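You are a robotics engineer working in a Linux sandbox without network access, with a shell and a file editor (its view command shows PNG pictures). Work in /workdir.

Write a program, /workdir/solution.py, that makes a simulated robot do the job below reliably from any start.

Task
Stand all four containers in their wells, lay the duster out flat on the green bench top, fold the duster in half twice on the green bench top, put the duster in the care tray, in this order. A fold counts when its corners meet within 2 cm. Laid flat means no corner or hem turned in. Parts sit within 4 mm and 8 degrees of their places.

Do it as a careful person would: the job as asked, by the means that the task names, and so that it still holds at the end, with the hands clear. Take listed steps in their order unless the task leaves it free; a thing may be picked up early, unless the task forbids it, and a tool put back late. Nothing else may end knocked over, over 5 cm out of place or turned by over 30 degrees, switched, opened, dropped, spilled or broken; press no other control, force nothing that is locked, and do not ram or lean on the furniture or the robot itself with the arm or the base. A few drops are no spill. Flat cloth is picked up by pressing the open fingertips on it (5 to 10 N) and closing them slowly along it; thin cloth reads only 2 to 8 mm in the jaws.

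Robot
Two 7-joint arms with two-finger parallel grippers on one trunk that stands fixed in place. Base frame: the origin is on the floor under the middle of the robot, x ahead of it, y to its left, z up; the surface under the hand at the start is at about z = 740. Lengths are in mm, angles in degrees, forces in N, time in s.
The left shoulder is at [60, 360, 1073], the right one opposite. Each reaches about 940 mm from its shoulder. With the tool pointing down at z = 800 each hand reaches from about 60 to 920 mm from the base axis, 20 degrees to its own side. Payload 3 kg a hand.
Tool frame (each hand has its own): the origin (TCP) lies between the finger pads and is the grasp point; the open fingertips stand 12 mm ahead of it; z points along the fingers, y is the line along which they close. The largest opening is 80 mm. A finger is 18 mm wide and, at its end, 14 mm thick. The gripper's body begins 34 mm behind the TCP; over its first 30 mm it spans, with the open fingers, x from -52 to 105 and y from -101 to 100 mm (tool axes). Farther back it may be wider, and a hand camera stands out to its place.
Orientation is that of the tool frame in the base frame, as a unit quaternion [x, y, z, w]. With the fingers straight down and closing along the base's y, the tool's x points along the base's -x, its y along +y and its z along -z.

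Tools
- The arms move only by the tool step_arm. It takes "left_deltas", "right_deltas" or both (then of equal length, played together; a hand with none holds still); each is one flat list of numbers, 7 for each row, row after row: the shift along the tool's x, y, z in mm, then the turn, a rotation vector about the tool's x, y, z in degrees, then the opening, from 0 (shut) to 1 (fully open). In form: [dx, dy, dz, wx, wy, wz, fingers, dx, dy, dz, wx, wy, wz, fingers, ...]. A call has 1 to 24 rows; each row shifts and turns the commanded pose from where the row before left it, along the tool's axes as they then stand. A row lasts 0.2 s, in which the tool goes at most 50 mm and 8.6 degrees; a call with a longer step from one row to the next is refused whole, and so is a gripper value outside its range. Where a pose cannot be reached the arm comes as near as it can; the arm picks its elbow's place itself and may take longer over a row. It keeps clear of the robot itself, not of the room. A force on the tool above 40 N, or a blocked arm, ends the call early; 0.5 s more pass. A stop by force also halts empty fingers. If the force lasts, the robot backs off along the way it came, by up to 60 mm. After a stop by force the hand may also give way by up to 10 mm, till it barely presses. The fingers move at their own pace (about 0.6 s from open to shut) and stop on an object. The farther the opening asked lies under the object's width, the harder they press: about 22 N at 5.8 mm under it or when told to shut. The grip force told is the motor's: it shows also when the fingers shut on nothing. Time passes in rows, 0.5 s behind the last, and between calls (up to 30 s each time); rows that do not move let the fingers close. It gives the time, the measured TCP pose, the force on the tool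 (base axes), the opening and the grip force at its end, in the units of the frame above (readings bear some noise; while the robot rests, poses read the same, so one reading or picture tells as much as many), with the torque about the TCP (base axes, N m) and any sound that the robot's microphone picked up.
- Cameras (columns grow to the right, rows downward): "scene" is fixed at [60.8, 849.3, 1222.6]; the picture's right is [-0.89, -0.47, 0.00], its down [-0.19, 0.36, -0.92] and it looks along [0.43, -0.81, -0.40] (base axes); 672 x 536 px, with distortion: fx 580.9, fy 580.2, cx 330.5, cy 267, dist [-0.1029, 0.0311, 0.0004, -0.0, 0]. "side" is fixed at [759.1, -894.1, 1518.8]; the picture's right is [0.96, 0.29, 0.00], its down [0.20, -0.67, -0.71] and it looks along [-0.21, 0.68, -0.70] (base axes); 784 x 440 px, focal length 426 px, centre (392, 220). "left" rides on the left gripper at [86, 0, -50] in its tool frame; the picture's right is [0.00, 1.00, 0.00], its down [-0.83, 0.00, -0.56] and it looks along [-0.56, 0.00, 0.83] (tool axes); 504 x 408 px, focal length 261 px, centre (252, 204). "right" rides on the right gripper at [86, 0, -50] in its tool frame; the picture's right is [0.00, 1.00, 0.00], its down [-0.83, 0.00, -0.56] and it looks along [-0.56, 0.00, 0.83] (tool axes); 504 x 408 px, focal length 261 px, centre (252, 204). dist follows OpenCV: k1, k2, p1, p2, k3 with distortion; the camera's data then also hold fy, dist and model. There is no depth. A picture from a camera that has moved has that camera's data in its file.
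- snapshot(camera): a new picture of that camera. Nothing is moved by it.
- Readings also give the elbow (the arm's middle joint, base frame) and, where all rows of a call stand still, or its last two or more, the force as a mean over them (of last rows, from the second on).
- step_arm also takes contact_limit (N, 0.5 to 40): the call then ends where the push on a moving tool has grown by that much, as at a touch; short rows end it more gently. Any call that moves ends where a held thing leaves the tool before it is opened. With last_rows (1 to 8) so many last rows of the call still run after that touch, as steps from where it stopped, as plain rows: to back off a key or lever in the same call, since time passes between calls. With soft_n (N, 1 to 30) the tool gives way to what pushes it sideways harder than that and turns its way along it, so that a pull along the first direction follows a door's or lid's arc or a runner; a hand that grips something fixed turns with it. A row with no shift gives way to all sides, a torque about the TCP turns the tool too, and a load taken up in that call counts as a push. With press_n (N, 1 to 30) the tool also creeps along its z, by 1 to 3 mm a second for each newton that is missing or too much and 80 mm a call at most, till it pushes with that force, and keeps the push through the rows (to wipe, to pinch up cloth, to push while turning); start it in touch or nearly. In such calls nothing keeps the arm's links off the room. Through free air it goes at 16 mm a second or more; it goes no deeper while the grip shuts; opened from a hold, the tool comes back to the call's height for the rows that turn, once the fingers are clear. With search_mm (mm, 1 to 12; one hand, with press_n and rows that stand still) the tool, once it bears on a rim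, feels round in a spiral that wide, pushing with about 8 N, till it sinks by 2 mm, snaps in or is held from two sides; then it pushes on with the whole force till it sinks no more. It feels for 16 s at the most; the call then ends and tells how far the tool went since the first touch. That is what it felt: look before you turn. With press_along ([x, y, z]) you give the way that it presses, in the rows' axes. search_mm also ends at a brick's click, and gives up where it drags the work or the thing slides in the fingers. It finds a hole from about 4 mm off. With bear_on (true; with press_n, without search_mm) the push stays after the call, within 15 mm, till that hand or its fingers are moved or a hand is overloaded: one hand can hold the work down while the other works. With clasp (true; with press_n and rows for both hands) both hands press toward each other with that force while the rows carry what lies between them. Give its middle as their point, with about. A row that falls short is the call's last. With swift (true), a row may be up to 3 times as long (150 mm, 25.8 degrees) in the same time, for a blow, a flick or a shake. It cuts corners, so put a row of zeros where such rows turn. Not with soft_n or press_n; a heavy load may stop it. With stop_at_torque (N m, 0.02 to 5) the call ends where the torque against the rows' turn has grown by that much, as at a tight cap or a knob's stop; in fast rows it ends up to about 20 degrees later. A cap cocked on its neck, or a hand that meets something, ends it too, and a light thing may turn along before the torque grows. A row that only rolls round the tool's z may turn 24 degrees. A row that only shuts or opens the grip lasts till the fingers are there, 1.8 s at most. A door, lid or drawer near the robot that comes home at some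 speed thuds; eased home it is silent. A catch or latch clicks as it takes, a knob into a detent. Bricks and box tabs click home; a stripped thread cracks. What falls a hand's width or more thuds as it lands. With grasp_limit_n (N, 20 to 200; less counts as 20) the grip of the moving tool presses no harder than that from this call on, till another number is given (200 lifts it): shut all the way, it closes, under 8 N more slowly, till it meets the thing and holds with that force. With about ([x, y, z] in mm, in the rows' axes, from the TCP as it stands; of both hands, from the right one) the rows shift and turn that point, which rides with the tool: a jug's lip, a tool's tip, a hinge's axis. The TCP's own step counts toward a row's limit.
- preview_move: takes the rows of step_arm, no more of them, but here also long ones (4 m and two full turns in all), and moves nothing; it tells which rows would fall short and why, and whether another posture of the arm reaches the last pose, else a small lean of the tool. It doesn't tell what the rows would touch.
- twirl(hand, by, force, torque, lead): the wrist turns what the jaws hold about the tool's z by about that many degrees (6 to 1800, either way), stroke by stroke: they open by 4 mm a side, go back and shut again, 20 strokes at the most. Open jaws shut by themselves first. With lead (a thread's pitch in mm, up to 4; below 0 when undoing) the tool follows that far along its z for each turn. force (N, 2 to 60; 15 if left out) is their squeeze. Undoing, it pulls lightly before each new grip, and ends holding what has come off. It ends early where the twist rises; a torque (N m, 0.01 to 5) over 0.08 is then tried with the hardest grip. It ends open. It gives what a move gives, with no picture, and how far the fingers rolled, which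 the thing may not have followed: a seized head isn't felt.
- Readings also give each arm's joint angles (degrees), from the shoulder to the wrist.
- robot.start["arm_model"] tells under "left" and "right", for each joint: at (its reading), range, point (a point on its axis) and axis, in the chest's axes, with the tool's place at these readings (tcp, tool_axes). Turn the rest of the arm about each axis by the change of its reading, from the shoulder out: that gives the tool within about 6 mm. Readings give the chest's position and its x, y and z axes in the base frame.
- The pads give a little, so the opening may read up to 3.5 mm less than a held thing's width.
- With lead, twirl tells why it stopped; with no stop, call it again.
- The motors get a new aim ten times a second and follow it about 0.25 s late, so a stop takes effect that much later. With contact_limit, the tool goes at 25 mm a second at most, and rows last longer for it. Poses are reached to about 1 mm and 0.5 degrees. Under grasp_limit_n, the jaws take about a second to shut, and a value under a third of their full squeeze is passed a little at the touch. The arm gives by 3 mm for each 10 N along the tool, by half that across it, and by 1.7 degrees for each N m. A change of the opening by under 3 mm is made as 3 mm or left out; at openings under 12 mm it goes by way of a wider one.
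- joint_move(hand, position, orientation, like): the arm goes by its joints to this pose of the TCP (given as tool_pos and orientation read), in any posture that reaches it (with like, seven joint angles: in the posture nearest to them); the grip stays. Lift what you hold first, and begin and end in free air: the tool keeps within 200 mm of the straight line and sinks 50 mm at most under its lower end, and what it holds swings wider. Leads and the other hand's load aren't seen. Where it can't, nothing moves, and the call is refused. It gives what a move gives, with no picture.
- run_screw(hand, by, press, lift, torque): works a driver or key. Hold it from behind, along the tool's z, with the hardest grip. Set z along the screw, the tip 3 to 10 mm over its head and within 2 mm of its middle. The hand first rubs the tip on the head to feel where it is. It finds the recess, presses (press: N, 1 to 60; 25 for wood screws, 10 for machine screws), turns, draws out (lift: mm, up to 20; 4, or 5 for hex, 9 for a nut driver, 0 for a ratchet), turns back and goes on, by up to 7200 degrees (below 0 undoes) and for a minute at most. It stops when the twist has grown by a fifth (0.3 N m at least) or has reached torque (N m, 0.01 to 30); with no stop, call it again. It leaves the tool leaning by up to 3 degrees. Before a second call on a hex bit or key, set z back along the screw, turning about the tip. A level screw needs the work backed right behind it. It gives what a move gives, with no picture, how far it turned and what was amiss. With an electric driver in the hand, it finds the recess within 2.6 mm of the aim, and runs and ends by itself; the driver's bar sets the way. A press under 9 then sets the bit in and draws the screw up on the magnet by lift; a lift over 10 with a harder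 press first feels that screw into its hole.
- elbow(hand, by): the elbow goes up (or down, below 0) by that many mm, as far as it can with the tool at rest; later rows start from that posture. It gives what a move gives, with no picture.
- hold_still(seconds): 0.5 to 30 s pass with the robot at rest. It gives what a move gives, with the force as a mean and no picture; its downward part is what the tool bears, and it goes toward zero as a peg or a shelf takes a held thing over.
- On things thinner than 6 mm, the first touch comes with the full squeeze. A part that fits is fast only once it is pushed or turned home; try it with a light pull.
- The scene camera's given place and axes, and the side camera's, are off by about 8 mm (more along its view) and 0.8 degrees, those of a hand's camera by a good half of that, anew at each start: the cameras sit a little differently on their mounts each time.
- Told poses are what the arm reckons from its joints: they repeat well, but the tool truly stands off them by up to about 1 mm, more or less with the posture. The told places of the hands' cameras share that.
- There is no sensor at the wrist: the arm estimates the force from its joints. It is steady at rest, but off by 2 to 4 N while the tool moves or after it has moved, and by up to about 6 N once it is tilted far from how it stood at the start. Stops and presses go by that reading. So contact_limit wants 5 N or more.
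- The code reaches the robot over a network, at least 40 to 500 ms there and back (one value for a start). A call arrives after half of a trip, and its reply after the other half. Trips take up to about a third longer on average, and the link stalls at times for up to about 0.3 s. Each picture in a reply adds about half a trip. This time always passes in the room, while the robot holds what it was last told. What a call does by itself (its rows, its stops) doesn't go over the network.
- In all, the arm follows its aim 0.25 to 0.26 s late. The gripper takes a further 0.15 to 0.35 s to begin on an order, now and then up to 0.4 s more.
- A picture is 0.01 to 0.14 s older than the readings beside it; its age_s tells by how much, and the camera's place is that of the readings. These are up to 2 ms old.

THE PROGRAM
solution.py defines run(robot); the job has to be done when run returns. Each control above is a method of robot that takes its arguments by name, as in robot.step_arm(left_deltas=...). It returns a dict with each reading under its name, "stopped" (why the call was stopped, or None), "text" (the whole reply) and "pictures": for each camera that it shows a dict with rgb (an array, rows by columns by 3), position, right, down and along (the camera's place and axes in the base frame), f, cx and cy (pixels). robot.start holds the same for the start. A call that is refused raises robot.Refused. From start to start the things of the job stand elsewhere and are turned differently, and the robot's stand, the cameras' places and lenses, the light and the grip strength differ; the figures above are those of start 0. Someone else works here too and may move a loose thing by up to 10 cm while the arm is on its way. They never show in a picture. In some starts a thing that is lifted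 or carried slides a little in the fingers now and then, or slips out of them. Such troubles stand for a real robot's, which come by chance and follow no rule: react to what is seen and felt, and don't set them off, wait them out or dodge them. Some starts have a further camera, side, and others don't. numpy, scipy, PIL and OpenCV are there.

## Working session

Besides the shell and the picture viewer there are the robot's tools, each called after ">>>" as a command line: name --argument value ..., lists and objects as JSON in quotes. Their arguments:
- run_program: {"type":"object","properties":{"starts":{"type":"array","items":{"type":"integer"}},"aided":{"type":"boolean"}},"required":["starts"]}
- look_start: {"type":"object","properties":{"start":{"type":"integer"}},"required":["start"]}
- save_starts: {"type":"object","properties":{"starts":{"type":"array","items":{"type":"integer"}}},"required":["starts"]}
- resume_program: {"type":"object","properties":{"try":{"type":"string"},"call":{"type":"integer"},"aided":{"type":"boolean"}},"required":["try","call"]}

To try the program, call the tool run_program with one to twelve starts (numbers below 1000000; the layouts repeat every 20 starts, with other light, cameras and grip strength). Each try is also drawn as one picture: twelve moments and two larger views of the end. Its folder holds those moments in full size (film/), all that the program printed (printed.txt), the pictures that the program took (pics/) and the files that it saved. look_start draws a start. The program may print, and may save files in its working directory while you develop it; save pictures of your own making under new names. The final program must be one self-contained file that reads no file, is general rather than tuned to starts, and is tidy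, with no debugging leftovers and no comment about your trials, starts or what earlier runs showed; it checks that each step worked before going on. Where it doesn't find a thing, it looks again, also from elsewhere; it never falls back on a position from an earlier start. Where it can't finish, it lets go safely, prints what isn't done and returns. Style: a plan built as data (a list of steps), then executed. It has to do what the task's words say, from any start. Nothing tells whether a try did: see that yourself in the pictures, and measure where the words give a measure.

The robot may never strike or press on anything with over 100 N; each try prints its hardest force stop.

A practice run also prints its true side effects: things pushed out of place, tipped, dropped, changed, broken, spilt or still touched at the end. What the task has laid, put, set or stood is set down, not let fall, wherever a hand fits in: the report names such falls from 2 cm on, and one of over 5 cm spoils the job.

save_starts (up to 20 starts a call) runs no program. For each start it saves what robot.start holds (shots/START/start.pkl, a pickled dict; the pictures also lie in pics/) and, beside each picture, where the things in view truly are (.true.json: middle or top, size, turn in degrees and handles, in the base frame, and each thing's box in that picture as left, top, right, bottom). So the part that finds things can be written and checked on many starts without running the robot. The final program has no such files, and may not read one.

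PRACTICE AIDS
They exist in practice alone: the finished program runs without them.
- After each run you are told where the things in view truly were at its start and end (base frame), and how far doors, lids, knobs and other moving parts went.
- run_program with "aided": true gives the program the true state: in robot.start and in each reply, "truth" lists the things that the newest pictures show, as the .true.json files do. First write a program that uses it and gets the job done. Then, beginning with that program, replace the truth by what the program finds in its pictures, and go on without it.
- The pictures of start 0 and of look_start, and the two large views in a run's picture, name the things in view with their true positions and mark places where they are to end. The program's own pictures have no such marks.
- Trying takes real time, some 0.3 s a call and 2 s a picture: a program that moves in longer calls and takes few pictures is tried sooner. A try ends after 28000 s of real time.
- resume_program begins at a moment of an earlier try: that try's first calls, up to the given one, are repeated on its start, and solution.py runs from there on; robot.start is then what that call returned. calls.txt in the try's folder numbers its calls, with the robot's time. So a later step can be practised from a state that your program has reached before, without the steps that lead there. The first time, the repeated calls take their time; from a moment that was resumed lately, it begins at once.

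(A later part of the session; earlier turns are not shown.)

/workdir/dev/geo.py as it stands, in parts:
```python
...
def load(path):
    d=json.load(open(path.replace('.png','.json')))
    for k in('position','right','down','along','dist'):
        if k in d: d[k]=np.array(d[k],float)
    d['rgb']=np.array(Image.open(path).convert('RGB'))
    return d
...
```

```bash
cd /workdir; for r in 044 045 046 051 052 058 059 060; do echo "=== $r"; cat runs/${r}_*/solution.py; echo "--- printed"; tail -n 14 runs/${r}_*/printed.txt | cut -c1-200; done
```

```text
=== 044
import sys; sys.path.insert(0,'/workdir/dev')
from ex import *
def run(robot):
    b=E(robot); b.setup(); xf=b.xf; y=-3
    b.scoop(y=y,L=134)
    x0=xf-15; tag=0
    for pts in ([(x0+25,810,20),(x0+70,850,10)],[(x0+150,860,0),(x0+220,830,-10)],[(x0+280,790,-20),(x0+312,768,-20)]):
        b.pairs(*pts,y=y,L=134,step=20,rest=1); b.snap('left'); b.tr('carry')
    b.pairs((x0+312,768,-20,.4),y=y,L=134,rest=2); b.snap('left'); b.tr('open')
    b.pairs((x0+335,790,-20),(x0+335,850,0),y=y,L=134,step=20); b.pairs((550,900,0),L=320)
    b.view('f2')
--- printed
 326 under: (385,75,1) (701,80,1) (699,82,6) (383,76,4) sides [316.   6. 316.   4.] open 0.53
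   stopped: stopped in row 8 (right hand): the force on the tool passed its limit at 40 N (the readings are from after the stop); the commanded pose is now the measured one
 329 raised: (385,75,6) (701,80,1) (699,82,6) (384,77,9) sides [316.   6. 315.   4.] open 0.52
   stopped: stopped in row 2 (right hand): the force on the tool passed its limit at 44 N (the readings are from after the stop); the commanded pose is now the measured one
 331 shut: (386,75,8) (701,80,1) (699,82,6) (385,77,11) sides [315.   6. 314.   4.] open 0.52
w 50.0 55.6
 334 carry: (465,66,104) (705,78,1) (702,80,6) (464,66,110) sides [261.   6. 260.   6.] open 0.43
 338 carry: (603,66,78) (707,77,1) (705,79,6) (604,65,84) sides [130.   6. 128.   6.] open 0.3
 341 carry: (693,65,18) (731,73,2) (728,75,10) (695,65,23) sides [42.  9. 37.  5.] open 0.28
 343 open: (703,65,14) (731,73,1) (729,75,2) (708,65,15) sides [32.  3. 27.  5.] open 0.28
 354 f2: (704,66,8) (731,73,1) (729,75,8) (711,66,5) sides [29.  8. 20.  8.] open 0.28
=== 045
import sys; sys.path.insert(0,'/workdir/dev')
from ex import *
def run(robot):
    b=start_f2(robot); C=corners(b)[:,:2]; xf=b.xf=390
    t=unit(C[1]+C[2]-C[0]-C[3]); c=C.mean(0)+79*np.array([t[1],-t[0]])
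    b.path(left=[([600,250,950],ori(-150))],right=[([450,-150,950],ori(15))])
    b.turn2(c,ang(t),(b.xf+158-19,3),-1,du=110,dv=52,n=6)
    b.pairs((450,900,0),L=320); b.pairs((400,850,0,1)); b.snap('left'); b.tr('ready'); y=0
    b.scoop(y=y,L=134)
    x0=xf-19; tag=0
    for pts in ([(x0+30,810,20),(x0+70,850,10)],[(x0+150,860,0),(x0+220,850,0)],[(x0+280,815,-10)],[(x0+308,785,-20)]):
        b.pairs(*pts,y=y,L=134,step=20,rest=1); b.snap('left'); b.tr('carry'); print(b.width('left'),b.width('right'))
    b.pairs((x0+318,768,-20),y=y,L=134,rest=1); b.snap('left'); b.tr('down')
    b.pairs((x0+318,768,-20,.4),y=y,L=134,rest=2); b.snap('left'); b.tr('open')
    b.pairs((x0+340,790,-20),(x0+340,850,0),y=y,L=134,step=20); b.pairs((550,900,0),L=320)
    b.view('f2')
--- printed
 327 raised: (387,81,22) (690,79,1) (688,81,6) (389,80,31) sides [304.   6. 300.   9.] open 0.49
 332 shut: (386,75,33) (680,75,1) (678,77,6) (384,71,46) sides [296.   6. 297.  14.] open 0.49
w 2.8 2.0
 335 carry: (437,75,114) (674,77,1) (672,79,6) (440,71,127) sides [263.   6. 262.  14.] open 0.41
2.8 2.0
 338 carry: (591,75,121) (674,77,1) (672,79,7) (594,72,133) sides [146.   7. 148.  13.] open 0.27
2.8 2.0
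 341 carry: (653,74,86) (674,77,1) (673,79,7) (657,71,97) sides [88.  6. 92. 12.] open 0.23
2.8 2.0
 343 carry: (683,75,56) (675,77,1) (674,78,6) (689,71,66) sides [56.  5. 62. 12.] open 0.24
2.8 2.0
 345 down: (694,74,43) (681,78,0) (681,80,1) (700,70,53) sides [45.  2. 56. 12.] open 0.25
 347 open: (704,78,40) (681,78,1) (680,80,2) (717,74,39) sides [45.  2. 53. 14.] open 0.29
 359 f2: (720,83,3) (681,78,1) (680,80,2) (734,82,1) sides [39.  2. 54. 14.] open 0.31
=== 046
import sys; sys.path.insert(0,'/workdir/dev')
from ex import *
def run(robot):
    b=E(robot); b.setup(); xf=b.xf=390; y=3; L=134
    b.scoop(y=y,L=L,dx=[0,-5][variant()-46])
    b.pairs((xf-22,768,20),y=y,L=L,step=10,rest=1); b.snap('left'); b.tr('pulled')
    far=corners(b)[1:3,0].mean(); ell=far-(xf-22); xr=far+ell-316-22; print('ell',ell)
    b.pairs((xf+10,815,15),(xf+55,850,10),(xf+135,860,0),(xr-90,850,0),(xr-30,815,0),y=y,L=L,step=20,rest=1); b.snap('left'); b.tr('carry')
    b.pairs((xr-8,788,0),(xr,768,0),y=y,L=L,step=15,rest=1); b.snap('left'); b.tr('down')
    b.pairs((xr,768,0,.35),y=y,L=L,rest=2); b.snap('left'); b.tr('open')
    b.pairs((xr+30,772,0),(xr+40,850,0),y=y,L=L,step=20); b.pairs((550,900,0),L=320)
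    b.view('f2')
--- printed
 325 raised: (387,82,21) (690,79,1) (688,81,6) (387,82,27) sides [304.   6. 302.   6.] open 0.5
 329 shut: (387,79,25) (685,68,1) (683,70,7) (386,79,30) sides [299.   7. 298.   5.] open 0.49
w 3.2 3.2
 331 pulled: (366,80,30) (646,85,2) (645,86,5) (365,80,35) sides [281.   3. 282.   5.] open 0.47
ell 277.5
 336 carry: (555,80,79) (644,85,2) (644,86,4) (556,80,83) sides [118.   2. 118.   4.] open 0.28
 339 down: (585,80,35) (642,86,2) (642,87,5) (586,80,39) sides [66.  3. 66.  4.] open 0.27
 341 open: (595,80,31) (640,88,2) (640,89,5) (597,71,41) sides [54.  3. 59. 14.] open 0.27
 354 f2: (608,85,6) (640,88,2) (640,89,4) (624,86,5) sides [32.  2. 16. 16.] open 0.27
=== 051
import sys; sys.path.insert(0,'/workdir/dev')
from ex import *
def run(robot):
    b=E(robot); b.setup(); xf=b.xf=390; y=3+3; L=134; v=variant()-48
    b.snap('left'); far=corners(b)[1:3,0].mean(); xr=far-31; k=dict(y=y,L=L)
    if v==0:
        b.pairs((xr-8,790,-20),(xr+4,767,-25),step=15,rest=1,**k); b.snap('left'); b.tr('down')
        b.pairs((xr+4,767,-25,.2),rest=2,**k); b.snap('left'); b.tr('open')
        b.pairs((xr+30,767,-20),(xr+70,764,0),step=10,**k); b.snap('left'); b.tr('wiped')
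    if v==1:
        b.pairs((xr-8,788,0),(xr,764,0),step=15,rest=1,**k); b.snap('left'); b.tr('down')
        b.pressed([(0,0)]*6+[(0,.1),(0,.2),(0,.3)]+[(0,.3)]*2+[(6,.3)]*10,3); b.snap('left'); b.tr('wiped')
    if v==2:
        b.pairs((xr-8,788,0),(xr,768,0),step=15,rest=1,**k); b.snap('left'); b.tr('down')
        b.pairs((xr,768,0,.12),rest=3,**k); b.snap('left'); b.tr('open')
        b.pairs((xr+20,765,0),(xr+70,763,0),step=8,**k); b.snap('left'); b.tr('wiped')
    if v==3:
        b.pairs((xr-8,788,0),(xr,770,0),step=15,rest=1,**k); b.snap('left'); b.tr('down')
        b.pairs((xr,770,0,1),rest=3,**k); b.snap('left'); b.tr('open')
    b.up(SIDE,90); b.pairs((550,900,0),L=320)
    b.view('f2'); print('SPREAD',spread(b))
--- printed
 340 down: (613,82,36) (645,85,2) (645,86,5) (614,82,40) sides [47.  3. 47.  4.] open 0.26
 343 open: (638,86,6) (645,85,1) (645,86,3) (653,88,4) sides [ 9.  2.  8. 15.] open 0.27
 354 f2: (638,86,6) (645,85,1) (645,86,3) (653,88,4) sides [ 9.  2.  8. 15.] open 0.27
SPREAD 15.0
=== 052
import sys; sys.path.insert(0,'/workdir/dev')
from ex import *
def run(robot):
    b=E(robot); b.setup(); v=variant()-52; h='right'
    o=b.look(h,b.centre(),'packet'); x0,x1,y0,y1=o[:,0].min(),o[:,0].max(),o[:,1].min(),o[:,1].max(); print(x0,x1,y0,y1)
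    tx,ty=554,-350
    if v==0: q=[x0+12,(y0+y1)/2]; gap=60; yaw=-90
    if v==1: q=[x0+30,(y0+y1)/2]; gap=46; yaw=-90
    if v==2: q=[x0+45,y0+12]; gap=60; yaw=0
    b.go(h,[*q,830],ori(yaw),gap/80); b.go(h,[*q,765],step=30,rest=1); b.nip2([h],gap,8); b.snap(h); b.tr('pinched')
    b.up([h],50); b.snap(h); b.tr('lifted')
    if v<2:
        b.path(step=20,**{h:[([q[0]-20,q[1]-30,835],ori(-60)),([q[0]-10,q[1]-90,840],ori(-25)),([tx,-190,840],ori(0))]}); ex=0
    else:
        ex=-35; b.go(h,[tx+ex,-190,840],step=20)
    b.snap(h); b.tr('rim')
    b.path(step=20,rest=1,**{h:[([tx+ex,ty,830],),([tx+ex,ty-60,800],),([tx+ex,ty-72,772],)]}); b.snap(h); b.tr('in'); b.snap('scene')
    b.go(h,g=.5,rest=2); b.up([h],100)
    b.view('tray'); print('SPREAD',spread(b))
--- printed
 356 packet: (638,86,6) (645,85,1) (645,86,3) (653,88,4) sides [ 9.  2.  8. 15.] open 0.27
488.0 660.0 -82.0 89.0
  nip [(array([501.3,   4.2, 762.6]), 3.2)]
 371 pinched: (617,86,6) (631,86,1) (630,87,3) (637,86,4) sides [15.  2.  7. 20.] open 0.25
 373 lifted: (597,83,6) (611,83,1) (611,84,3) (618,83,3) sides [15.  2.  7. 21.] open 0.22
 378 rim: (469,-133,6) (473,-114,1) (472,-114,3) (473,-107,3) sides [20.  2.  7. 26.] open 0.18
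 382 in: (473,-308,14) (484,-281,9) (482,-283,10) (486,-279,11) sides [30.  3.  6. 32.] open 0.26
 392 tray: (472,-310,14) (484,-281,9) (482,-283,10) (485,-279,11) sides [32.  3.  5. 34.] open 0.29
SPREAD 34.0
=== 058
import sys; sys.path.insert(0,'/workdir/dev')
from ex import *
def run(robot):
    b=E(robot); b.setup(); v=variant()-57; h='right'; xf=b.xf=390
    b.snap(h); x0,x1,y0,y1=492,655,-76,86; yc=5
    tx,ty=554,-350; oh=[22,30][v]
    b.path(step=35,rest=1,**{h:[([x0+75,yc,830],ori(0),.9),([x0+75,yc,764],)]})
    b.wipe({h:[xf-oh-15-x0,0]},press=4,wait=8); b.snap(h); b.tr('dragged'); b.up([h],90)
    b.go(h,[xf-30,yc,860],ori(-90)); b.snap(h)
    th=[20,20][v]
    b.scoop1(h,yc,th=th,zz=747,oh=oh)
    def P(x,y,z,a,t=th): return ([x,y,z],Rot.from_euler('z',a,degrees=True)*one(b,h,0,0,0,t)[1])
    b.path(step=20,**{h:[P(xf,yc,800,0),P(xf+20,yc-40,825,25),P(xf+80,yc-120,835,65,20),P(tx,-190,835,90,20)]})
    b.snap(h); b.tr('rim')
    b.path(step=20,rest=1,**{h:[P(tx,ty,825,90,20),P(tx,ty-40,800,90,20),P(tx,ty-50,778,90,15)]}); b.snap(h); b.tr('in')
    b.go(h,g=.6,rest=2); b.snap(h); b.tr('open'); b.up([h],100)
    b.view('tray'); print('SPREAD',spread(b))
--- printed
 363 dragged: (491,87,6) (498,86,1) (498,87,3) (506,88,4) sides [ 9.  2.  8. 15.] open 0.25
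 376 raised: (488,86,6) (498,86,1) (498,87,3) (502,87,4) sides [11.  2.  4. 14.] open 0.22
 380 shut: (462,84,6) (475,86,1) (475,87,3) (478,86,4) sides [14.  2.  3. 16.] open 0.19
w 8.4
 385 rim: (468,-172,16) (468,-168,1) (467,-166,2) (468,-161,1) sides [16.  2.  5. 19.] open 0.13
 389 in: (464,-342,14) (468,-319,9) (465,-321,10) (464,-322,12) sides [24.  4.  2. 20.] open 0.18
 392 open: (463,-342,14) (468,-318,9) (465,-321,10) (464,-321,12) sides [25.  4.  2. 21.] open 0.21
 398 tray: (463,-342,14) (468,-318,9) (465,-321,10) (464,-321,12) sides [25.  4.  2. 21.] open 0.21
SPREAD 25.0
=== 059
import sys; sys.path.insert(0,'/workdir/dev')
from ex import *
def run(robot):
    b=E(robot); b.setup(); v=variant()-59; h='right'; xf=b.xf=390
    c0=np.array([573,5.]); yc=5
    tx,ty=554,-350; oh=20; c1=np.array([xf-oh+81,yc])
    b.path(step=35,rest=1,**{h:[([*c0,830],ori(-90),.9),([*c0,764],)]})
    P=[(np.array([*c0,764]),ori(-90),.9)]*8+[(np.array([*(c0+(c1-c0)*k/16),764]),ori(-90+90*k/16),.9) for k in range(1,17)]
    b.take(robot.step_arm(right_deltas=[float(v) for r in b.rows(h,P) for v in r],press_n=4))
    b.snap(h); b.tr('dragged'); b.up([h],90)
    b.go(h,[xf-30,yc,860],ori(-90)); b.snap(h)
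    th=[20,35][v]; yc+=25
    b.scoop1(h,yc,th=th,zz=750,oh=oh)
    def P(x,y,z,a,t=th): return ([x,y,z],Rot.from_euler('z',a,degrees=True)*one(b,h,0,0,0,t)[1])
    tx-=25
    b.path(step=20,**{h:[P(xf,yc,800,0),P(xf+20,yc-40,825,25),P(xf+80,yc-120,835,65,20),P(tx,-190,835,90,20)]})
    b.snap(h); b.tr('rim')
    b.path(step=20,rest=1,**{h:[P(tx,ty,825,90,20),P(tx,ty-40,800,90,20),P(tx,ty-55,778,90,15)]}); b.snap(h); b.tr('in')
    b.go(h,g=.7,rest=2); b.snap(h); b.tr('open'); b.up([h],100)
    b.view('tray'); print('SPREAD',spread(b))
--- printed
 364 dragged: (401,90,6) (407,103,1) (406,103,3) (407,107,4) sides [15.  2.  4. 18.] open 0.27
 376 raised: (404,90,13) (407,102,3) (406,102,6) (407,106,7) sides [16.  3.  4. 17.] open 0.27
 380 shut: (392,90,18) (384,98,6) (384,100,7) (388,104,10) sides [16.  2.  6. 17.] open 0.26
w 4.0
 386 rim: (467,-183,84) (468,-214,63) (459,-190,79) (455,-189,80) sides [37. 30.  4. 14.] open 0.2
 390 in: (470,-391,35) (462,-414,16) (459,-409,28) (455,-409,29) sides [31. 13.  4. 24.] open 0.26
 392 open: (469,-416,14) (461,-415,9) (458,-416,11) (454,-415,12) sides [ 9.  4.  4. 15.] open 0.27
 399 tray: (469,-416,14) (461,-415,9) (458,-416,11) (454,-415,12) sides [ 9.  4.  4. 15.] open 0.27
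SPREAD 15.0
=== 060
import sys; sys.path.insert(0,'/workdir/dev')
from ex import *
def run(robot):
    b=E(robot); b.setup(); v=variant()-59; h='right'; xf=b.xf=390
    c0=np.array([573,5.]); yc=5
    tx,ty=554,-350; oh=20; c1=np.array([xf-oh+81,yc])
    b.path(step=35,rest=1,**{h:[([*c0,830],ori(-90),.9),([*c0,764],)]})
    P=[(np.array([*c0,764]),ori(-90),.9)]*8+[(np.array([*(c0+(c1-c0)*k/16),764]),ori(-90+90*k/16),.9) for k in range(1,17)]
    b.take(robot.step_arm(right_deltas=[float(v) for r in b.rows(h,P) for v in r],press_n=4))
    b.snap(h); b.tr('dragged'); b.up([h],90)
    b.go(h,[xf-30,yc,860],ori(-90)); b.snap(h)
    th=[20,35][v]; yc+=25
    b.scoop1(h,yc,th=th,zz=750,oh=oh)
    def P(x,y,z,a,t=th): return ([x,y,z],Rot.from_euler('z',a,degrees=True)*one(b,h,0,0,0,t)[1])
    tx-=25
    b.path(step=20,**{h:[P(xf,yc,800,0),P(xf+20,yc-40,825,25),P(xf+80,yc-120,835,65,20),P(tx,-190,835,90,20)]})
    b.snap(h); b.tr('rim')
    b.path(step=20,rest=1,**{h:[P(tx,ty,825,90,20),P(tx,ty-40,800,90,20),P(tx,ty-55,778,90,15)]}); b.snap(h); b.tr('in')
    b.go(h,g=.7,rest=2); b.snap(h); b.tr('open'); b.up([h],100)
    b.view('tray'); print('SPREAD',spread(b))
--- printed
 364 dragged: (371,73,3) (373,80,-2) (371,80,0) (370,87,1) sides [ 9.  3.  7. 14.] open 0.27
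 377 raised: (382,73,29) (378,79,15) (379,79,20) (376,86,22) sides [16.  5.  8. 16.] open 0.25
 381 shut: (380,73,31) (373,77,15) (375,79,21) (373,85,22) sides [18.  7.  6. 17.] open 0.26
w 4.4
 386 rim: (486,-186,105) (488,-214,87) (482,-201,98) (475,-197,103) sides [33. 18.  9. 16.] open 0.2
 391 in: (486,-403,49) (486,-423,33) (483,-414,44) (477,-415,48) sides [26. 15.  7. 15.] open 0.25
 393 open: (489,-432,16) (486,-433,9) (484,-433,11) (475,-434,12) sides [ 8.  3.  9. 15.] open 0.28
 400 tray: (489,-432,14) (486,-433,9) (484,-433,11) (475,-434,12) sides [ 6.  3.  9. 14.] open 0.28
SPREAD 14.0
```

```bash
cd /workdir; grep -l "lying\|pitch\|70" runs/00*/solution.py runs/01*/solution.py | head -20; cat shots/0/pics/000_scene.true.json 2>/dev/null | python3 -c "
import json,sys
for t in json.load(sys.stdin): print(t)
" | cut -c1-420
```

```text
runs/005_start0/solution.py
runs/006_start0/solution.py
runs/007_start0/solution.py
runs/009_start0/solution.py
runs/010_start15/solution.py
runs/010_start17/solution.py
runs/010_start3/solution.py
runs/010_start7/solution.py
runs/012_start4/solution.py
runs/013_start4/solution.py
runs/014_start4/solution.py
runs/016_start4/solution.py
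time_s
things
```

```bash
cd /workdir; python3 -c "
import json
for t in json.load(open('shots/0/pics/000_scene.true.json'))['things']: print(t)
" | cut -c1-520; for r in 005 006 007 009; do echo "=== $r"; cat runs/${r}_*/solution.py | cut -c1-220; tail -n 8 runs/${r}_*/printed.txt | cut -c1-200; done
```

```text
{'name': 'light oil bottle', 'centre': [456.0, 219.0, 790.0], 'size': [33.0, 33.0, 100.0], 'yaw': 82.0, 'tilt': 0, 'foot_top_z': [740.0, 840.0], 'box': [293, 296, 317, 361]}
{'name': 'metal polish pot', 'centre': [644.0, 215.0, 766.0], 'size': [46.0, 46.0, 53.0], 'yaw': 172.0, 'tilt': 0, 'foot_top_z': [740.0, 793.0], 'box': [193, 291, 224, 332]}
{'name': 'grease tub', 'centre': [714.0, 143.0, 770.0], 'size': [30.0, 30.0, 60.0], 'yaw': -115.0, 'tilt': 0, 'foot_top_z': [740.0, 800.0], 'box': [194, 266, 213, 294]}
{'name': 'wax stick', 'centre': [619.0, 290.0, 771.0], 'size': [24.0, 24.0, 62.0], 'yaw': -155.0, 'tilt': 0, 'foot_top_z': [740.0, 802.0], 'box': [180, 311, 200, 354]}
{'name': 'duster', 'centre': [683.0, -21.0, 762.0], 'corners': [[642.0, -141.0, 763.0], [671.0, -164.0, 743.0], [723.0, 42.0, 766.0], [673.0, 83.0, 741.0]], 'top_z': 828.0, 'own_corners': [[680.0, -34.0, 741.0], [673.0, 83.0, 741.0], [684.0, 33.0, 828.0], [671.0, -164.0, 743.0]], 'lies_open': 0.22, 'box': [234, 237, 318, 291]}
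{'name': 'green bench top', 'top': [660.0, -35.0, 740.0], 'size': [930.0, 520.0], 'yaw': 90.0}
{'name': 'care tray', 'top': [554.0, -350.0, 748.0], 'size': [222.0, 220.0], 'yaw': 90.0}
{'name': 'care tray', 'centre': [585.0, -350.0, 754.0], 'size': [240.0, 300.0, 28.0], 'yaw': -90.0, 'tilt': 0, 'foot_top_z': [740.0, 768.0], 'box': [302, 197, 458, 257]}
{'name': 'light switch rocker', 'centre': [934.0, 250.0, 1193.0], 'handles': [[934.0, 250.0, 1173.0]], 'moves': 'turns', 'axis': [0.0, -1.0, 0.0], 'pivot': [935.0, 250.0, 1193.0], 'now': 7.0, 'shut_open': [-7.0, 7.0], 'box': [14, 21, 46, 61]}
=== 005
import sys; sys.path.insert(0,'/workdir/dev')
from lib import *
def run(robot):
    b=Bot(robot)
    b.go('left',[450,450,1050],ori(0),1)
    b.go('right',[620,130,1200],ori(-90),rest=3); b.show('hang'); b.snap('scene','side')
    b.path(right=[([620,130,1090],),([620,60,980],),([620,-130,790],),([620,-150,770],)],step=20); b.show('laid'); b.snap('scene','side')
    over(b,'left',[600,100],1200)
 263.2 hang: corners [[612, 87, 937], [688, 124, 840], [611, 61, 981], [606, 88, 1174]] top 1209.0 open 0.17 {}
         left [ 449.9  450.9 1049.2] F [-0.3  0.1 -1.1] w 80.1 0.2
         right [ 619.9   91.8 1206. ] F [ 0.6 -0.7 -1.1] w 2.2 21.9
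 272.0 laid: corners [[673, -15, 741], [670, 174, 741], [642, -40, 741], [637, -143, 741]] top 793.0 open 0.38 {}
         left [ 449.9  450.9 1049.2] F [-0.3 -1.  -1.4] w 80.1 0.1
         right [ 621.9 -150.5  770.6] F [0.6 0.1 0.2] w 2.2 22.1
=== 006
import sys; sys.path.insert(0,'/workdir/dev')
from lib import *
def run(robot):
    b=Bot(robot)
    b.go('left',[450,450,1050],ori(0),1)
    b.go('right',[520,230,1120],ori(90),rest=3); b.show('hang')
    b.path(right=[([520,230,1090],),([520,-90,790],),([520,-170,775],)],step=20); b.show('laid')
    p=over(b,'left',[540,60],1150); o=outline(p); A=b.pos('right')[:2]
    C=o[np.argmax(np.linalg.norm(o-A,axis=1))]
    d=np.linalg.norm(o-C,axis=1); cand=o[(abs(d-110)<2)]; Q=cand[np.argmax(cand[:,0])]
    cen=o.mean(0); u=(cen-Q)/np.linalg.norm(cen-Q); Q=Q+u*12
    draw(b,p,'kite',[C,Q])
    pinch(b,'left',Q,-90,g=.4,above=900); b.show('Q')
    L=np.linalg.norm(Q-A); print('L',L)
    b.path(left=[([*Q,850],),([450,L/2,1050],)],right=[([*A,850],),([450,-L/2,1050],)],step=30); b.show('up'); b.snap('scene','side')
    for k in range(5):
        L+=10
        b.path(left=[([450,L/2,1050],)],right=[([450,-L/2,1050],)],rest=3); b.show('stretch %d'%L)
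        if b.force('right')[1]-b.force('left')[1]>7: break
    b.snap('scene','side')
    b.path(left=[([420,L/2,1000],),([660,L/2,780],),([730,L/2,765],)],right=[([420,-L/2,1000],),([660,-L/2,780],),([730,-L/2,765],)],step=20); b.show('laid')
    b.go('left',g=.5); b.go('left',b.pos('left')+[0,0,150]); b.show('released')
    p=over(b,'left',[620,60],1150); draw(b,p,'laid')
         left [ 450.1  133.2 1050. ] F [ 0.6 -2.2 -0.5] w 0.0 15.9
         right [ 450.1 -133.5 1050. ] F [ 0.6  0.7 -1. ] w 2.2 21.7
 304.5 laid: corners [[473, -134, 743], [512, -113, 741], [552, -93, 741], [715, -116, 750]] top 787.0 open 0.36 {}
         left [728.9 132.8 764.9] F [-1.5 -0.6  0.1] w 0.0 15.0
         right [ 730.2 -135.   765.4] F [-0.1  0.4 -0.8] w 2.2 22.3
 307.6 released: corners [[473, -134, 743], [512, -113, 741], [552, -93, 741], [715, -116, 750]] top 787.0 open 0.36 {}
         left [728.8 133.  915.2] F [ 1.7  0.3 -1.5] w 40.0 0.0
         right [ 730.1 -135.   765.3] F [ 0.  -0.1 -1.1] w 2.2 22.5
=== 007
import sys; sys.path.insert(0,'/workdir/dev')
from lib import *
def unit(v): return v/np.linalg.norm(v)
def lay(b,L,x0=400,x1=740,z=1010):
    b.path(step=20,**{h:[([x0,s*L/2,z],),([x1-70,s*L/2,780],),([x1,s*L/2,762],)] for h,s in(('left',1),('right',-1))})
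def stretch(b,L,Lmax):
    z=b.pos('left')[2]; x=b.pos('left')[0]
    while L<Lmax:
        L+=8
        b.path(left=[([x,L/2,z],)],right=[([x,-L/2,z],)],rest=3); b.show('stretch %d'%L)
        if b.force('right')[1]-b.force('left')[1]>7: break
    return L
def run(robot):
    b=Bot(robot)
    p=b.snap('left'); o=outline(p); A=b.pos('right')[:2]
    C=o[np.argmax(np.linalg.norm(o-A,axis=1))]
    d=np.linalg.norm(o-C,axis=1); cand=o[(abs(d-100)<2)]; Q=cand[np.argmax(cand[:,0])]
    t=unit(Q-C); n=np.array([t[1],-t[0]]); Q=Q+n*14
    draw(b,p,'kite',[C,Q])
    yaw=np.degrees(np.arctan2(t[1],t[0]))-90; print('yaw',yaw)
    pinch(b,'left',Q,yaw,g=.4,above=900); b.show('Q')
    L=np.linalg.norm(Q-A); print('L',L)
    b.path(left=[([*Q,850],),([450,L/2,1050],ori(-90))],right=[([*A,850],),([450,-L/2,1050],)],step=30); b.show('up')
    L=stretch(b,L,300)
    b.snap('scene','side')
    lay(b,L); b.show('laid')
    b.go('left',g=.5); b.go('left',b.pos('left')+[0,0,150]); b.show('released')
    p=over(b,'left',[600,120],1150); draw(b,p,'laid')
  295 stretch 260: (446,45,17) (512,126,6) (598,-4,2) (576,-129,29) top 68 open 0.53 w 0.0,2.2 Fy -1.9,-0.3
  297 stretch 268: (445,45,15) (512,126,6) (598,-4,2) (576,-132,30) top 68 open 0.53 w 0.0,2.2 Fy -1.8,1.2
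  298 stretch 276: (444,45,3) (513,127,6) (598,-4,2) (576,-135,30) top 68 open 0.54 w 0.0,2.2 Fy -1.5,0.5
  300 stretch 284: (444,45,3) (513,127,6) (598,-4,2) (576,-138,31) top 68 open 0.54 w 0.0,2.2 Fy -1.4,0.6
  302 stretch 292: (443,45,3) (513,127,6) (598,-4,2) (577,-141,31) top 68 open 0.54 w 0.0,2.2 Fy -1.4,1.7
  304 stretch 300: (443,45,3) (513,127,6) (598,-4,2) (576,-144,32) top 69 open 0.54 w 0.0,2.2 Fy -2.0,0.5
  314 laid: (470,-132,10) (573,-95,3) (551,-162,7) (716,-133,9) top 42 open 0.33 w 0.0,2.5 Fy 0.4,-0.6
  317 released: (470,-132,10) (574,-95,3) (551,-162,7) (716,-133,9) top 42 open 0.33 w 40.0,2.5 Fy -0.3,0.2
=== 009
import sys; sys.path.insert(0,'/workdir/dev')
from lib import *
def run(robot):
    b=Bot(robot)
    p=b.snap('left'); o=outline(p); A=b.pos('right')[:2]
    C=o[np.argmax(np.linalg.norm(o-A,axis=1))]
    d=np.linalg.norm(o-C,axis=1); cand=o[(abs(d-110)<2)]; Q=cand[np.argmax(cand[:,0])]
    r=unit(Q-A); Q=spot(o,Q,r)
    pinch(b,'left',Q,yaw_for('left',r),above=900); b.show('Q')
    L=np.linalg.norm(Q-A); print('L',L)
    b.path(left=[([*Q,850],),([430,L/2,1060],ori(-90))],right=[([*A,850],),([430,-L/2,1060],)],step=30); b.show('up')
    if b.width('left')<.5: return
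    L=stretch(b,L+20,340,10); b.show('taut')
    b.snap('scene')
    both(b,(420,L-5,1020),(680,L-5,780),(750,L-5,762),step=20); b.show('laid')
    b.path(left=[(None,None,.7)],right=[(None,None,.7)]); both(b,(750,L,900),(560,700,1000)); b.show('released')
    p=over(b,'left',[600,20],1150); draw(b,p,'laid')
   pinch left [568.  39.] yaw -105 z 754.0 w 0.0 0.0
  286 Q: (458,60,27) (521,133,5) (596,6,8) (530,-152,13) top 39 open 0.53 w 0.0,2.2 Fy 0.3,-0.6 rt 48
L 213.08050121960952
   stopped: stopped in row 3 (left hand): the held thing left the tool; the commanded pose is now the measured one
  288 up: (453,47,20) (522,132,6) (599,-4,3) (527,-151,52) top 81 open 0.55 w 0.0,2.2 Fy -0.3,0.1 rt 52
```

View /workdir/start0/pics/000_side.png

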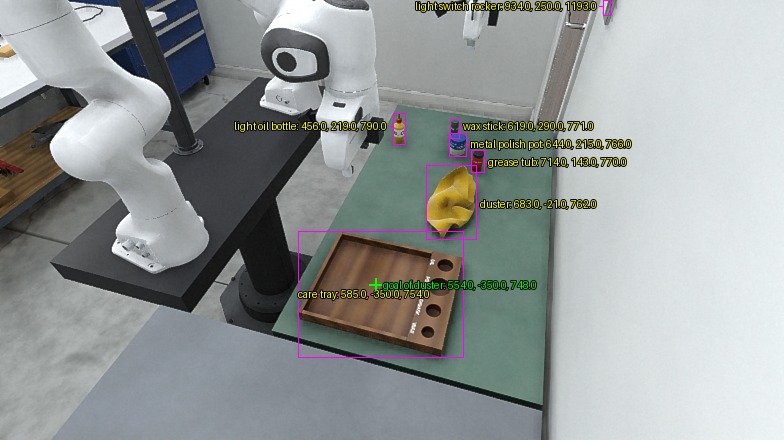

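```bash
cd /workdir; for d in $(ls runs | awk -F_ '!s[$1]++' | sed -n 11,27p); do echo "=== $d: $(wc -l < runs/$d/solution.py) lines; $(ls -d runs/${d%%_*}_* | wc -l) starts"; done; cat runs/015_*/solution.py | head -60 | cut -c1-220
```

```text
=== 012_start4: 12 lines; 1 starts
=== 013_start4: 9 lines; 1 starts
=== 014_start4: 15 lines; 1 starts
=== 015_start4: 14 lines; 1 starts
=== 016_start4: 12 lines; 1 starts
=== 017_start4: 13 lines; 1 starts
=== 018_start4: 15 lines; 1 starts
=== 019_start4: 11 lines; 1 starts
=== 020_start4: 14 lines; 1 starts
=== 021_start4: 12 lines; 1 starts
=== 022_start4: 15 lines; 1 starts
=== 023_start4: 18 lines; 1 starts
=== 024_start4: 3 lines; 1 starts
=== 025_start4: 12 lines; 1 starts
=== 026_start4: 12 lines; 1 starts
=== 027_start4: 10 lines; 1 starts
=== 028_start4: 10 lines; 1 starts
import sys; sys.path.insert(0,'/workdir/dev')
from ex import *
def run(robot):
    b=E(robot); b.setup(); b.snap('left'); L=283; H=['left','right']
    def pose(h,x,z):
        tilt=np.clip((x-690)/4,0,28)*np.clip((z-790)/150,0,1)
        return ([x,b.yc+SIDE[h]*L/2,z],Rot.from_euler('y',-tilt,degrees=True)*ori(-SIDE[h]*90))
    def mv(*pts,step=22,rest=1): b.path(step=step,rest=rest,**{h:[pose(h,*p) for p in pts] for h in H})
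    mv((765,1010),(560,805),(525,785)); b.snap('left'); b.tr('a')
    mv((527,772),(535,758),step=5); b.snap('left'); b.tr('c')
    b.wipe({h:np.array([-40,0]) for h in H},5,10); b.snap('left'); b.tr('d')
    b.open_pressed(H,.9,shift=(-40,0,0)); b.snap('left'); b.tr('opened')
    b.path(**{h:[(b.pos(h)+[0,0,30],)] for h in H},rest=2); b.snap('left'); b.tr('up')
    b.view('b')
```

```bash
cd /workdir; for r in 010_start15 011_start4 012_start4 013_start4 014_start4 016_start4 017_start4 018_start4 019_start4; do echo "=== $r"; cat runs/$r/solution.py | tail -n +3| cut -c1-240; tail -n 5 runs/$r/printed.txt | cut -c1-200; done; ls -d runs/01[01]*
```

```text
=== 010_start15
def run(robot):
    b=Bot(robot); print('wall',time.strftime('%H:%M:%S'))
    b.go('left',[450,480,1050],ori(0),1)
    C=corners(b); c=np.array(b.thing('duster')['centre'])
    r=unit((c-C[3])[:2]); q=C[3][:2]+r*45
    pinch(b,'right',q,yaw_for('right',r),g=.7,above=900); b.show('p')
    b.go('right',[*(q+[0,40]),1000]); b.go('right',[550,-100,1170],rest=3); b.show('up')
    print('wall',time.strftime('%H:%M:%S'))
wall 12:23:23
   pinch right [ 530.  -130.2] yaw 62 z 755.0 w 0.0 0.0
   17 p: (559,-49,2) (587,54,20) (484,-10,58) (504,-179,1) top 66 open 0.26 w 79.9,0.0 Fy -1.1,-0.3 rt 49
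   21 up: (559,-49,2) (587,54,20) (484,-10,58) (503,-180,1) top 66 open 0.26 w 79.9,0.0 Fy 1.0,0.4 rt 55
wall 12:24:18
=== 011_start4
def run(robot):
    b=P(robot); b.setup()
    k=b.no%20; b.gap=[52,64,76][k%3]; b.press=[6,10][k%2]; b.n=[12,12,5,5][k%4]
    print('gap',b.gap,'press',b.press,'n',b.n)
    b.clear(); b.show('cleared')
    import threading
    t0=time.time(); orig=b.take
    class Late(Exception): pass
    def take(r):
        if time.time()-t0>1100: raise Late()
        return orig(r)
    b.take=take
    try: print('flat',b.spread())
    except Late: print('late')
                         ~~~~^^^^^^^^^^^^^^^^^^^^
  File "/workdir/dev/lib.py", line 121, in spot
    return best[1]
           ~~~~^^^
TypeError: 'NoneType' object is not subscriptable
=== 012_start4
def run(robot):
    b=E(robot); b.setup()
    o=b.look('right',b.centre(),'a'); C=corners(b)[:,:2]
    jobs,away=b.hem_jobs(o,C[2],C[3],b.gap,(14,14)); print(jobs,away)
    b.pinches(jobs,'hem')
    L=np.linalg.norm(jobs['left'][0]-jobs['right'][0])
    b.lay(L-3,away,270)
    b.go('left',b.pos('left')+[0,0,0],rest=1)
    b.open_pressed(['left','right'],.9); b.tr('opened')
    b.view('b')
   at [ 790.9  183.4 1034.9] [ 789.5  -99.7 1035.6]
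 217 laid: (739,-115,1) (739,202,1) (496,196,1) (496,-112,1) sides [317. 243. 308. 243.] open 0.85
   at [481.1 183.3 759.5] [ 480.5 -101.8  759.9]
 223 opened: (746,-114,1) (742,202,1) (525,197,1) (531,-112,0) sides [316. 217. 309. 215.] open 0.81
 231 b: (746,-114,1) (742,202,1) (525,197,1) (513,-118,1) sides [316. 217. 315. 233.] open 0.84
=== 013_start4
def run(robot):
    b=E(robot); b.setup(); b.snap('right')
    P={'left':[700,170],'right':[700,-85]}
    b.path(**{h:[([*P[h],860],ori(-SIDE[h]*90),0)] for h in P}); b.path(step=30,**{h:[([*P[h],759],)] for h in P},rest=1)
    for k in range(4):
        b.wipe({h:np.array([35,0]) for h in P},5); b.snap('left'); b.tr('wipe'); print(b.pos('left'),b.force('left'))
    b.view('b')
 247 wipe: (833,-116,1) (842,202,1) (604,202,1) (596,-110,1) sides [318. 238. 312. 237.] open 0.9
[805.  168.8 753.7] [-1.6 -0.5  5.5]
 250 wipe: (837,-116,1) (855,201,1) (617,207,1) (603,-107,1) sides [318. 238. 314. 234.] open 0.89
[817.3 168.6 754. ] [0.2 1.7 6.6]
 258 b: (837,-116,1) (855,200,1) (617,207,1) (603,-107,1) sides [317. 238. 314. 234.] open 0.88
=== 014_start4
def run(robot):
    b=E(robot); b.setup(); b.snap('left'); L=283; H=['left','right']
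    def pose(h,x,z):
        tilt=np.clip((x-690)/4,0,28)*np.clip((z-790)/150,0,1)
        return ([x,b.yc+SIDE[h]*L/2,z],Rot.from_euler('y',-tilt,degrees=True)*ori(-SIDE[h]*90))
    def mv(*pts,step=22,rest=1): b.path(step=step,rest=rest,**{h:[pose(h,*p) for p in pts] for h in H})
    mv((765,1010),(520,800),(470,790)); b.snap('left'); b.tr('a')
    mv((490,772),step=6); b.snap('left'); b.tr('b')
    mv((510,759),step=6); b.snap('left'); b.tr('c')
    b.take(robot.step_arm(left_deltas=[0]*35,right_deltas=[0]*35,press_n=6)); b.snap('left'); b.tr('d')
    b.open_pressed(H,.9); b.snap('left'); b.tr('opened')
    b.path(**{h:[(b.pos(h)+[0,0,30],)] for h in H},rest=2); b.snap('left'); b.tr('up')
    b.view('b')
 223 c: (718,-114,1) (718,202,1) (491,196,1) (490,-113,1) sides [316. 227. 309. 228.] open 0.75
 226 d: (718,-114,1) (718,202,1) (491,196,1) (490,-113,2) sides [316. 227. 309. 228.] open 0.75
 232 opened: (693,-137,1) (721,179,1) (471,195,1) (456,-112,2) sides [317. 251. 307. 238.] open 0.79
 234 up: (693,-137,1) (722,178,1) (472,195,1) (457,-114,7) sides [316. 251. 309. 237.] open 0.79
 243 b: (693,-137,1) (722,178,1) (472,195,1) (457,-114,7) sides [316. 251. 309. 237.] open 0.79
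=== 016_start4
def run(robot):
    b=E(robot); b.setup(); b.snap('right'); H=['left','right']
    C=corners(b)[:,:2]; l=(C[1]+C[2])/2; r=(C[0]+C[3])/2; t=unit(l-r)
    b.pinch_at({'left':(l-t*14,yaw_for('left',t)),'right':(r+t*14,yaw_for('right',t))},'f1')
    b.foldlay(H,np.array([t[1],-t[0]]))
    b.view('f1')
    C=corners(b)[:,:2]; l=(C[1]+C[2])/2; r=(C[0]+C[3])/2; t=unit(l-r); n=np.array([t[1],-t[0]])
    b.pinch_at({'right':((l+r)/2+n*70,ang(n))},'f2')
    b.foldlay(['right'],-t)
    b.view('f2')
 281 f1: (550,-113,1) (578,201,1) (535,198,3) (548,-115,3) sides [315.  43. 313.   3.] open 0.52
  pinch f2 [(array([623.8,  42.6, 755. ]), 4.0)]
 298 hang: (595,75,1) (601,118,1) (559,126,12) (611,57,1) sides [43. 44. 87. 24.] open 0.14
 303 laid: (577,30,1) (601,78,1) (520,49,17) (615,8,1) sides [ 54.  88. 105.  44.] open 0.23
 312 f2: (577,31,1) (599,86,1) (526,63,1) (614,8,1) sides [ 59.  77. 104.  44.] open 0.27
=== 017_start4
def run(robot):
    b=E(robot); b.setup(); b.snap('right'); H=['left','right']
    C=corners(b)[:,:2]; l=(C[1]+C[2])/2; r=(C[0]+C[3])/2; t=unit(l-r)
    b.pinch_at({'left':(l-t*14,yaw_for('left',t)),'right':(r+t*14,yaw_for('right',t))},'f1')
    b.foldlay(H,np.array([t[1],-t[0]]))
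    b.view('f1')
    C=corners(b)[:,:2]; l=(C[1]+C[2])/2; r=(C[0]+C[3])/2; t=unit(l-r); n=np.array([t[1],-t[0]]); m=(l+r)/2
    b.path(right=[([*(m+n*15-t*150),950],ori(ang(n)))],left=[([*(m+n*144+t*150),950],ori(ang(n)-90))])
    b.pinch_at({'right':(m+n*15,ang(n)),'left':(m+n*144,ang(n)-180)},'f2')
    b.foldlay(H,-t)
    b.view('f2')
   stopped: stopped in row 7 (left hand): the arm was blocked (arm near the other arm); the commanded pose is now the measured one
  pinch f2 [(array([576.4, -30.6, 863.8]), 0.0), (array([699.3, 127.5, 862.1]), 0.0)]
 298 hang: (568,-113,1) (556,204,1) (550,202,6) (561,-116,3) sides [317.   8. 318.   8.] open 0.52
 302 laid: (568,-113,1) (556,204,1) (550,202,6) (561,-116,3) sides [317.   8. 318.   8.] open 0.52
 315 f2: (568,-113,1) (556,204,1) (550,202,6) (561,-116,3) sides [317.   8. 318.   8.] open 0.52
=== 018_start4
def run(robot):
    b=E(robot); b.setup(); b.snap('right'); H=['left','right']
    C=corners(b)[:,:2]; l=(C[1]+C[2])/2; r=(C[0]+C[3])/2; t=unit(l-r)
    b.pinch_at({'left':(l-t*14,yaw_for('left',t)),'right':(r+t*14,yaw_for('right',t))},'f1')
    b.fold((b.xf+190,40),0,1)
    b.path(right=[([430,-250,950],ori(45))],left=[(b.pos('left')+[0,50,130],ori(-130))])
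    b.view('f1')
    C=corners(b)[:,:2]; l=(C[1]+C[2])/2; r=(C[0]+C[3])/2; t=unit(l-r); n=np.array([t[1],-t[0]]); m=(l+r)/2
    b.bars(300,(m+n*79,ang(-n),950))
    b.pinch_at({'left':(m+n*15,ang(-n)-180),'right':(m+n*144,ang(-n))},'f2')
    b.fold((b.xf+280,0),90,1)
    b.bars(300,((b.xf+280,0),90,900))
    b.view('f2')
 312 hang: (448,194,1) (726,201,1) (723,208,6) (446,199,2) sides [278.   9. 277.   5.] open 0.46
   stopped: stopped in row 15 (left hand): the arm was blocked (forearm on the other arm); the commanded pose is now the measured one
 316 laid: (498,83,1) (581,82,1) (586,86,3) (497,85,3) sides [83.  7. 89.  3.] open 0.21
   stopped: stopped in row 1 (left hand): the arm was blocked (arm near the other arm); the commanded pose is now the measured one
 330 f2: (498,83,1) (580,83,1) (586,86,2) (497,85,3) sides [82.  7. 89.  3.] open 0.26
=== 019_start4
def run(robot):
    b=E(robot); b.setup(); b.snap('right'); H=['left','right']
    C=corners(b)[:,:2]; l=(C[1]+C[2])/2; r=(C[0]+C[3])/2; t=unit(l-r); n=np.array([t[1],-t[0]]); m=(l+r)/2
    b.lean=12
    b.go('right',[500,-150,950],ori(45))
    b.pinch_bar(m+n*79,ang(-n),132,'f2')
    b.fold((b.xf+280,0),90,1)
    b.bars(300,((b.xf+280,0),90,900))
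    b.view('f2')
  pinch f2 [(array([587.3, 182.8, 756.6]), 4.0), (array([590.5,  55.7, 755.4]), 3.2)]
 312 hang: (437,79,20) (438,81,21) (470,87,28) (420,80,25) sides [ 2. 33. 51. 18.] open 0.07
 316 laid: (523,79,2) (528,81,1) (581,87,1) (522,82,3) sides [ 5. 53. 59.  3.] open 0.24
 331 f2: (529,83,2) (533,85,1) (587,90,1) (527,86,3) sides [ 5. 54. 60.  4.] open 0.27
runs/010_start15
runs/010_start17
runs/010_start3
runs/010_start7
runs/011_start0
runs/011_start1
runs/011_start10
runs/011_start11
runs/011_start2
runs/011_start3
runs/011_start4
runs/011_start5
runs/011_start6
runs/011_start7
runs/011_start8
runs/011_start9
```

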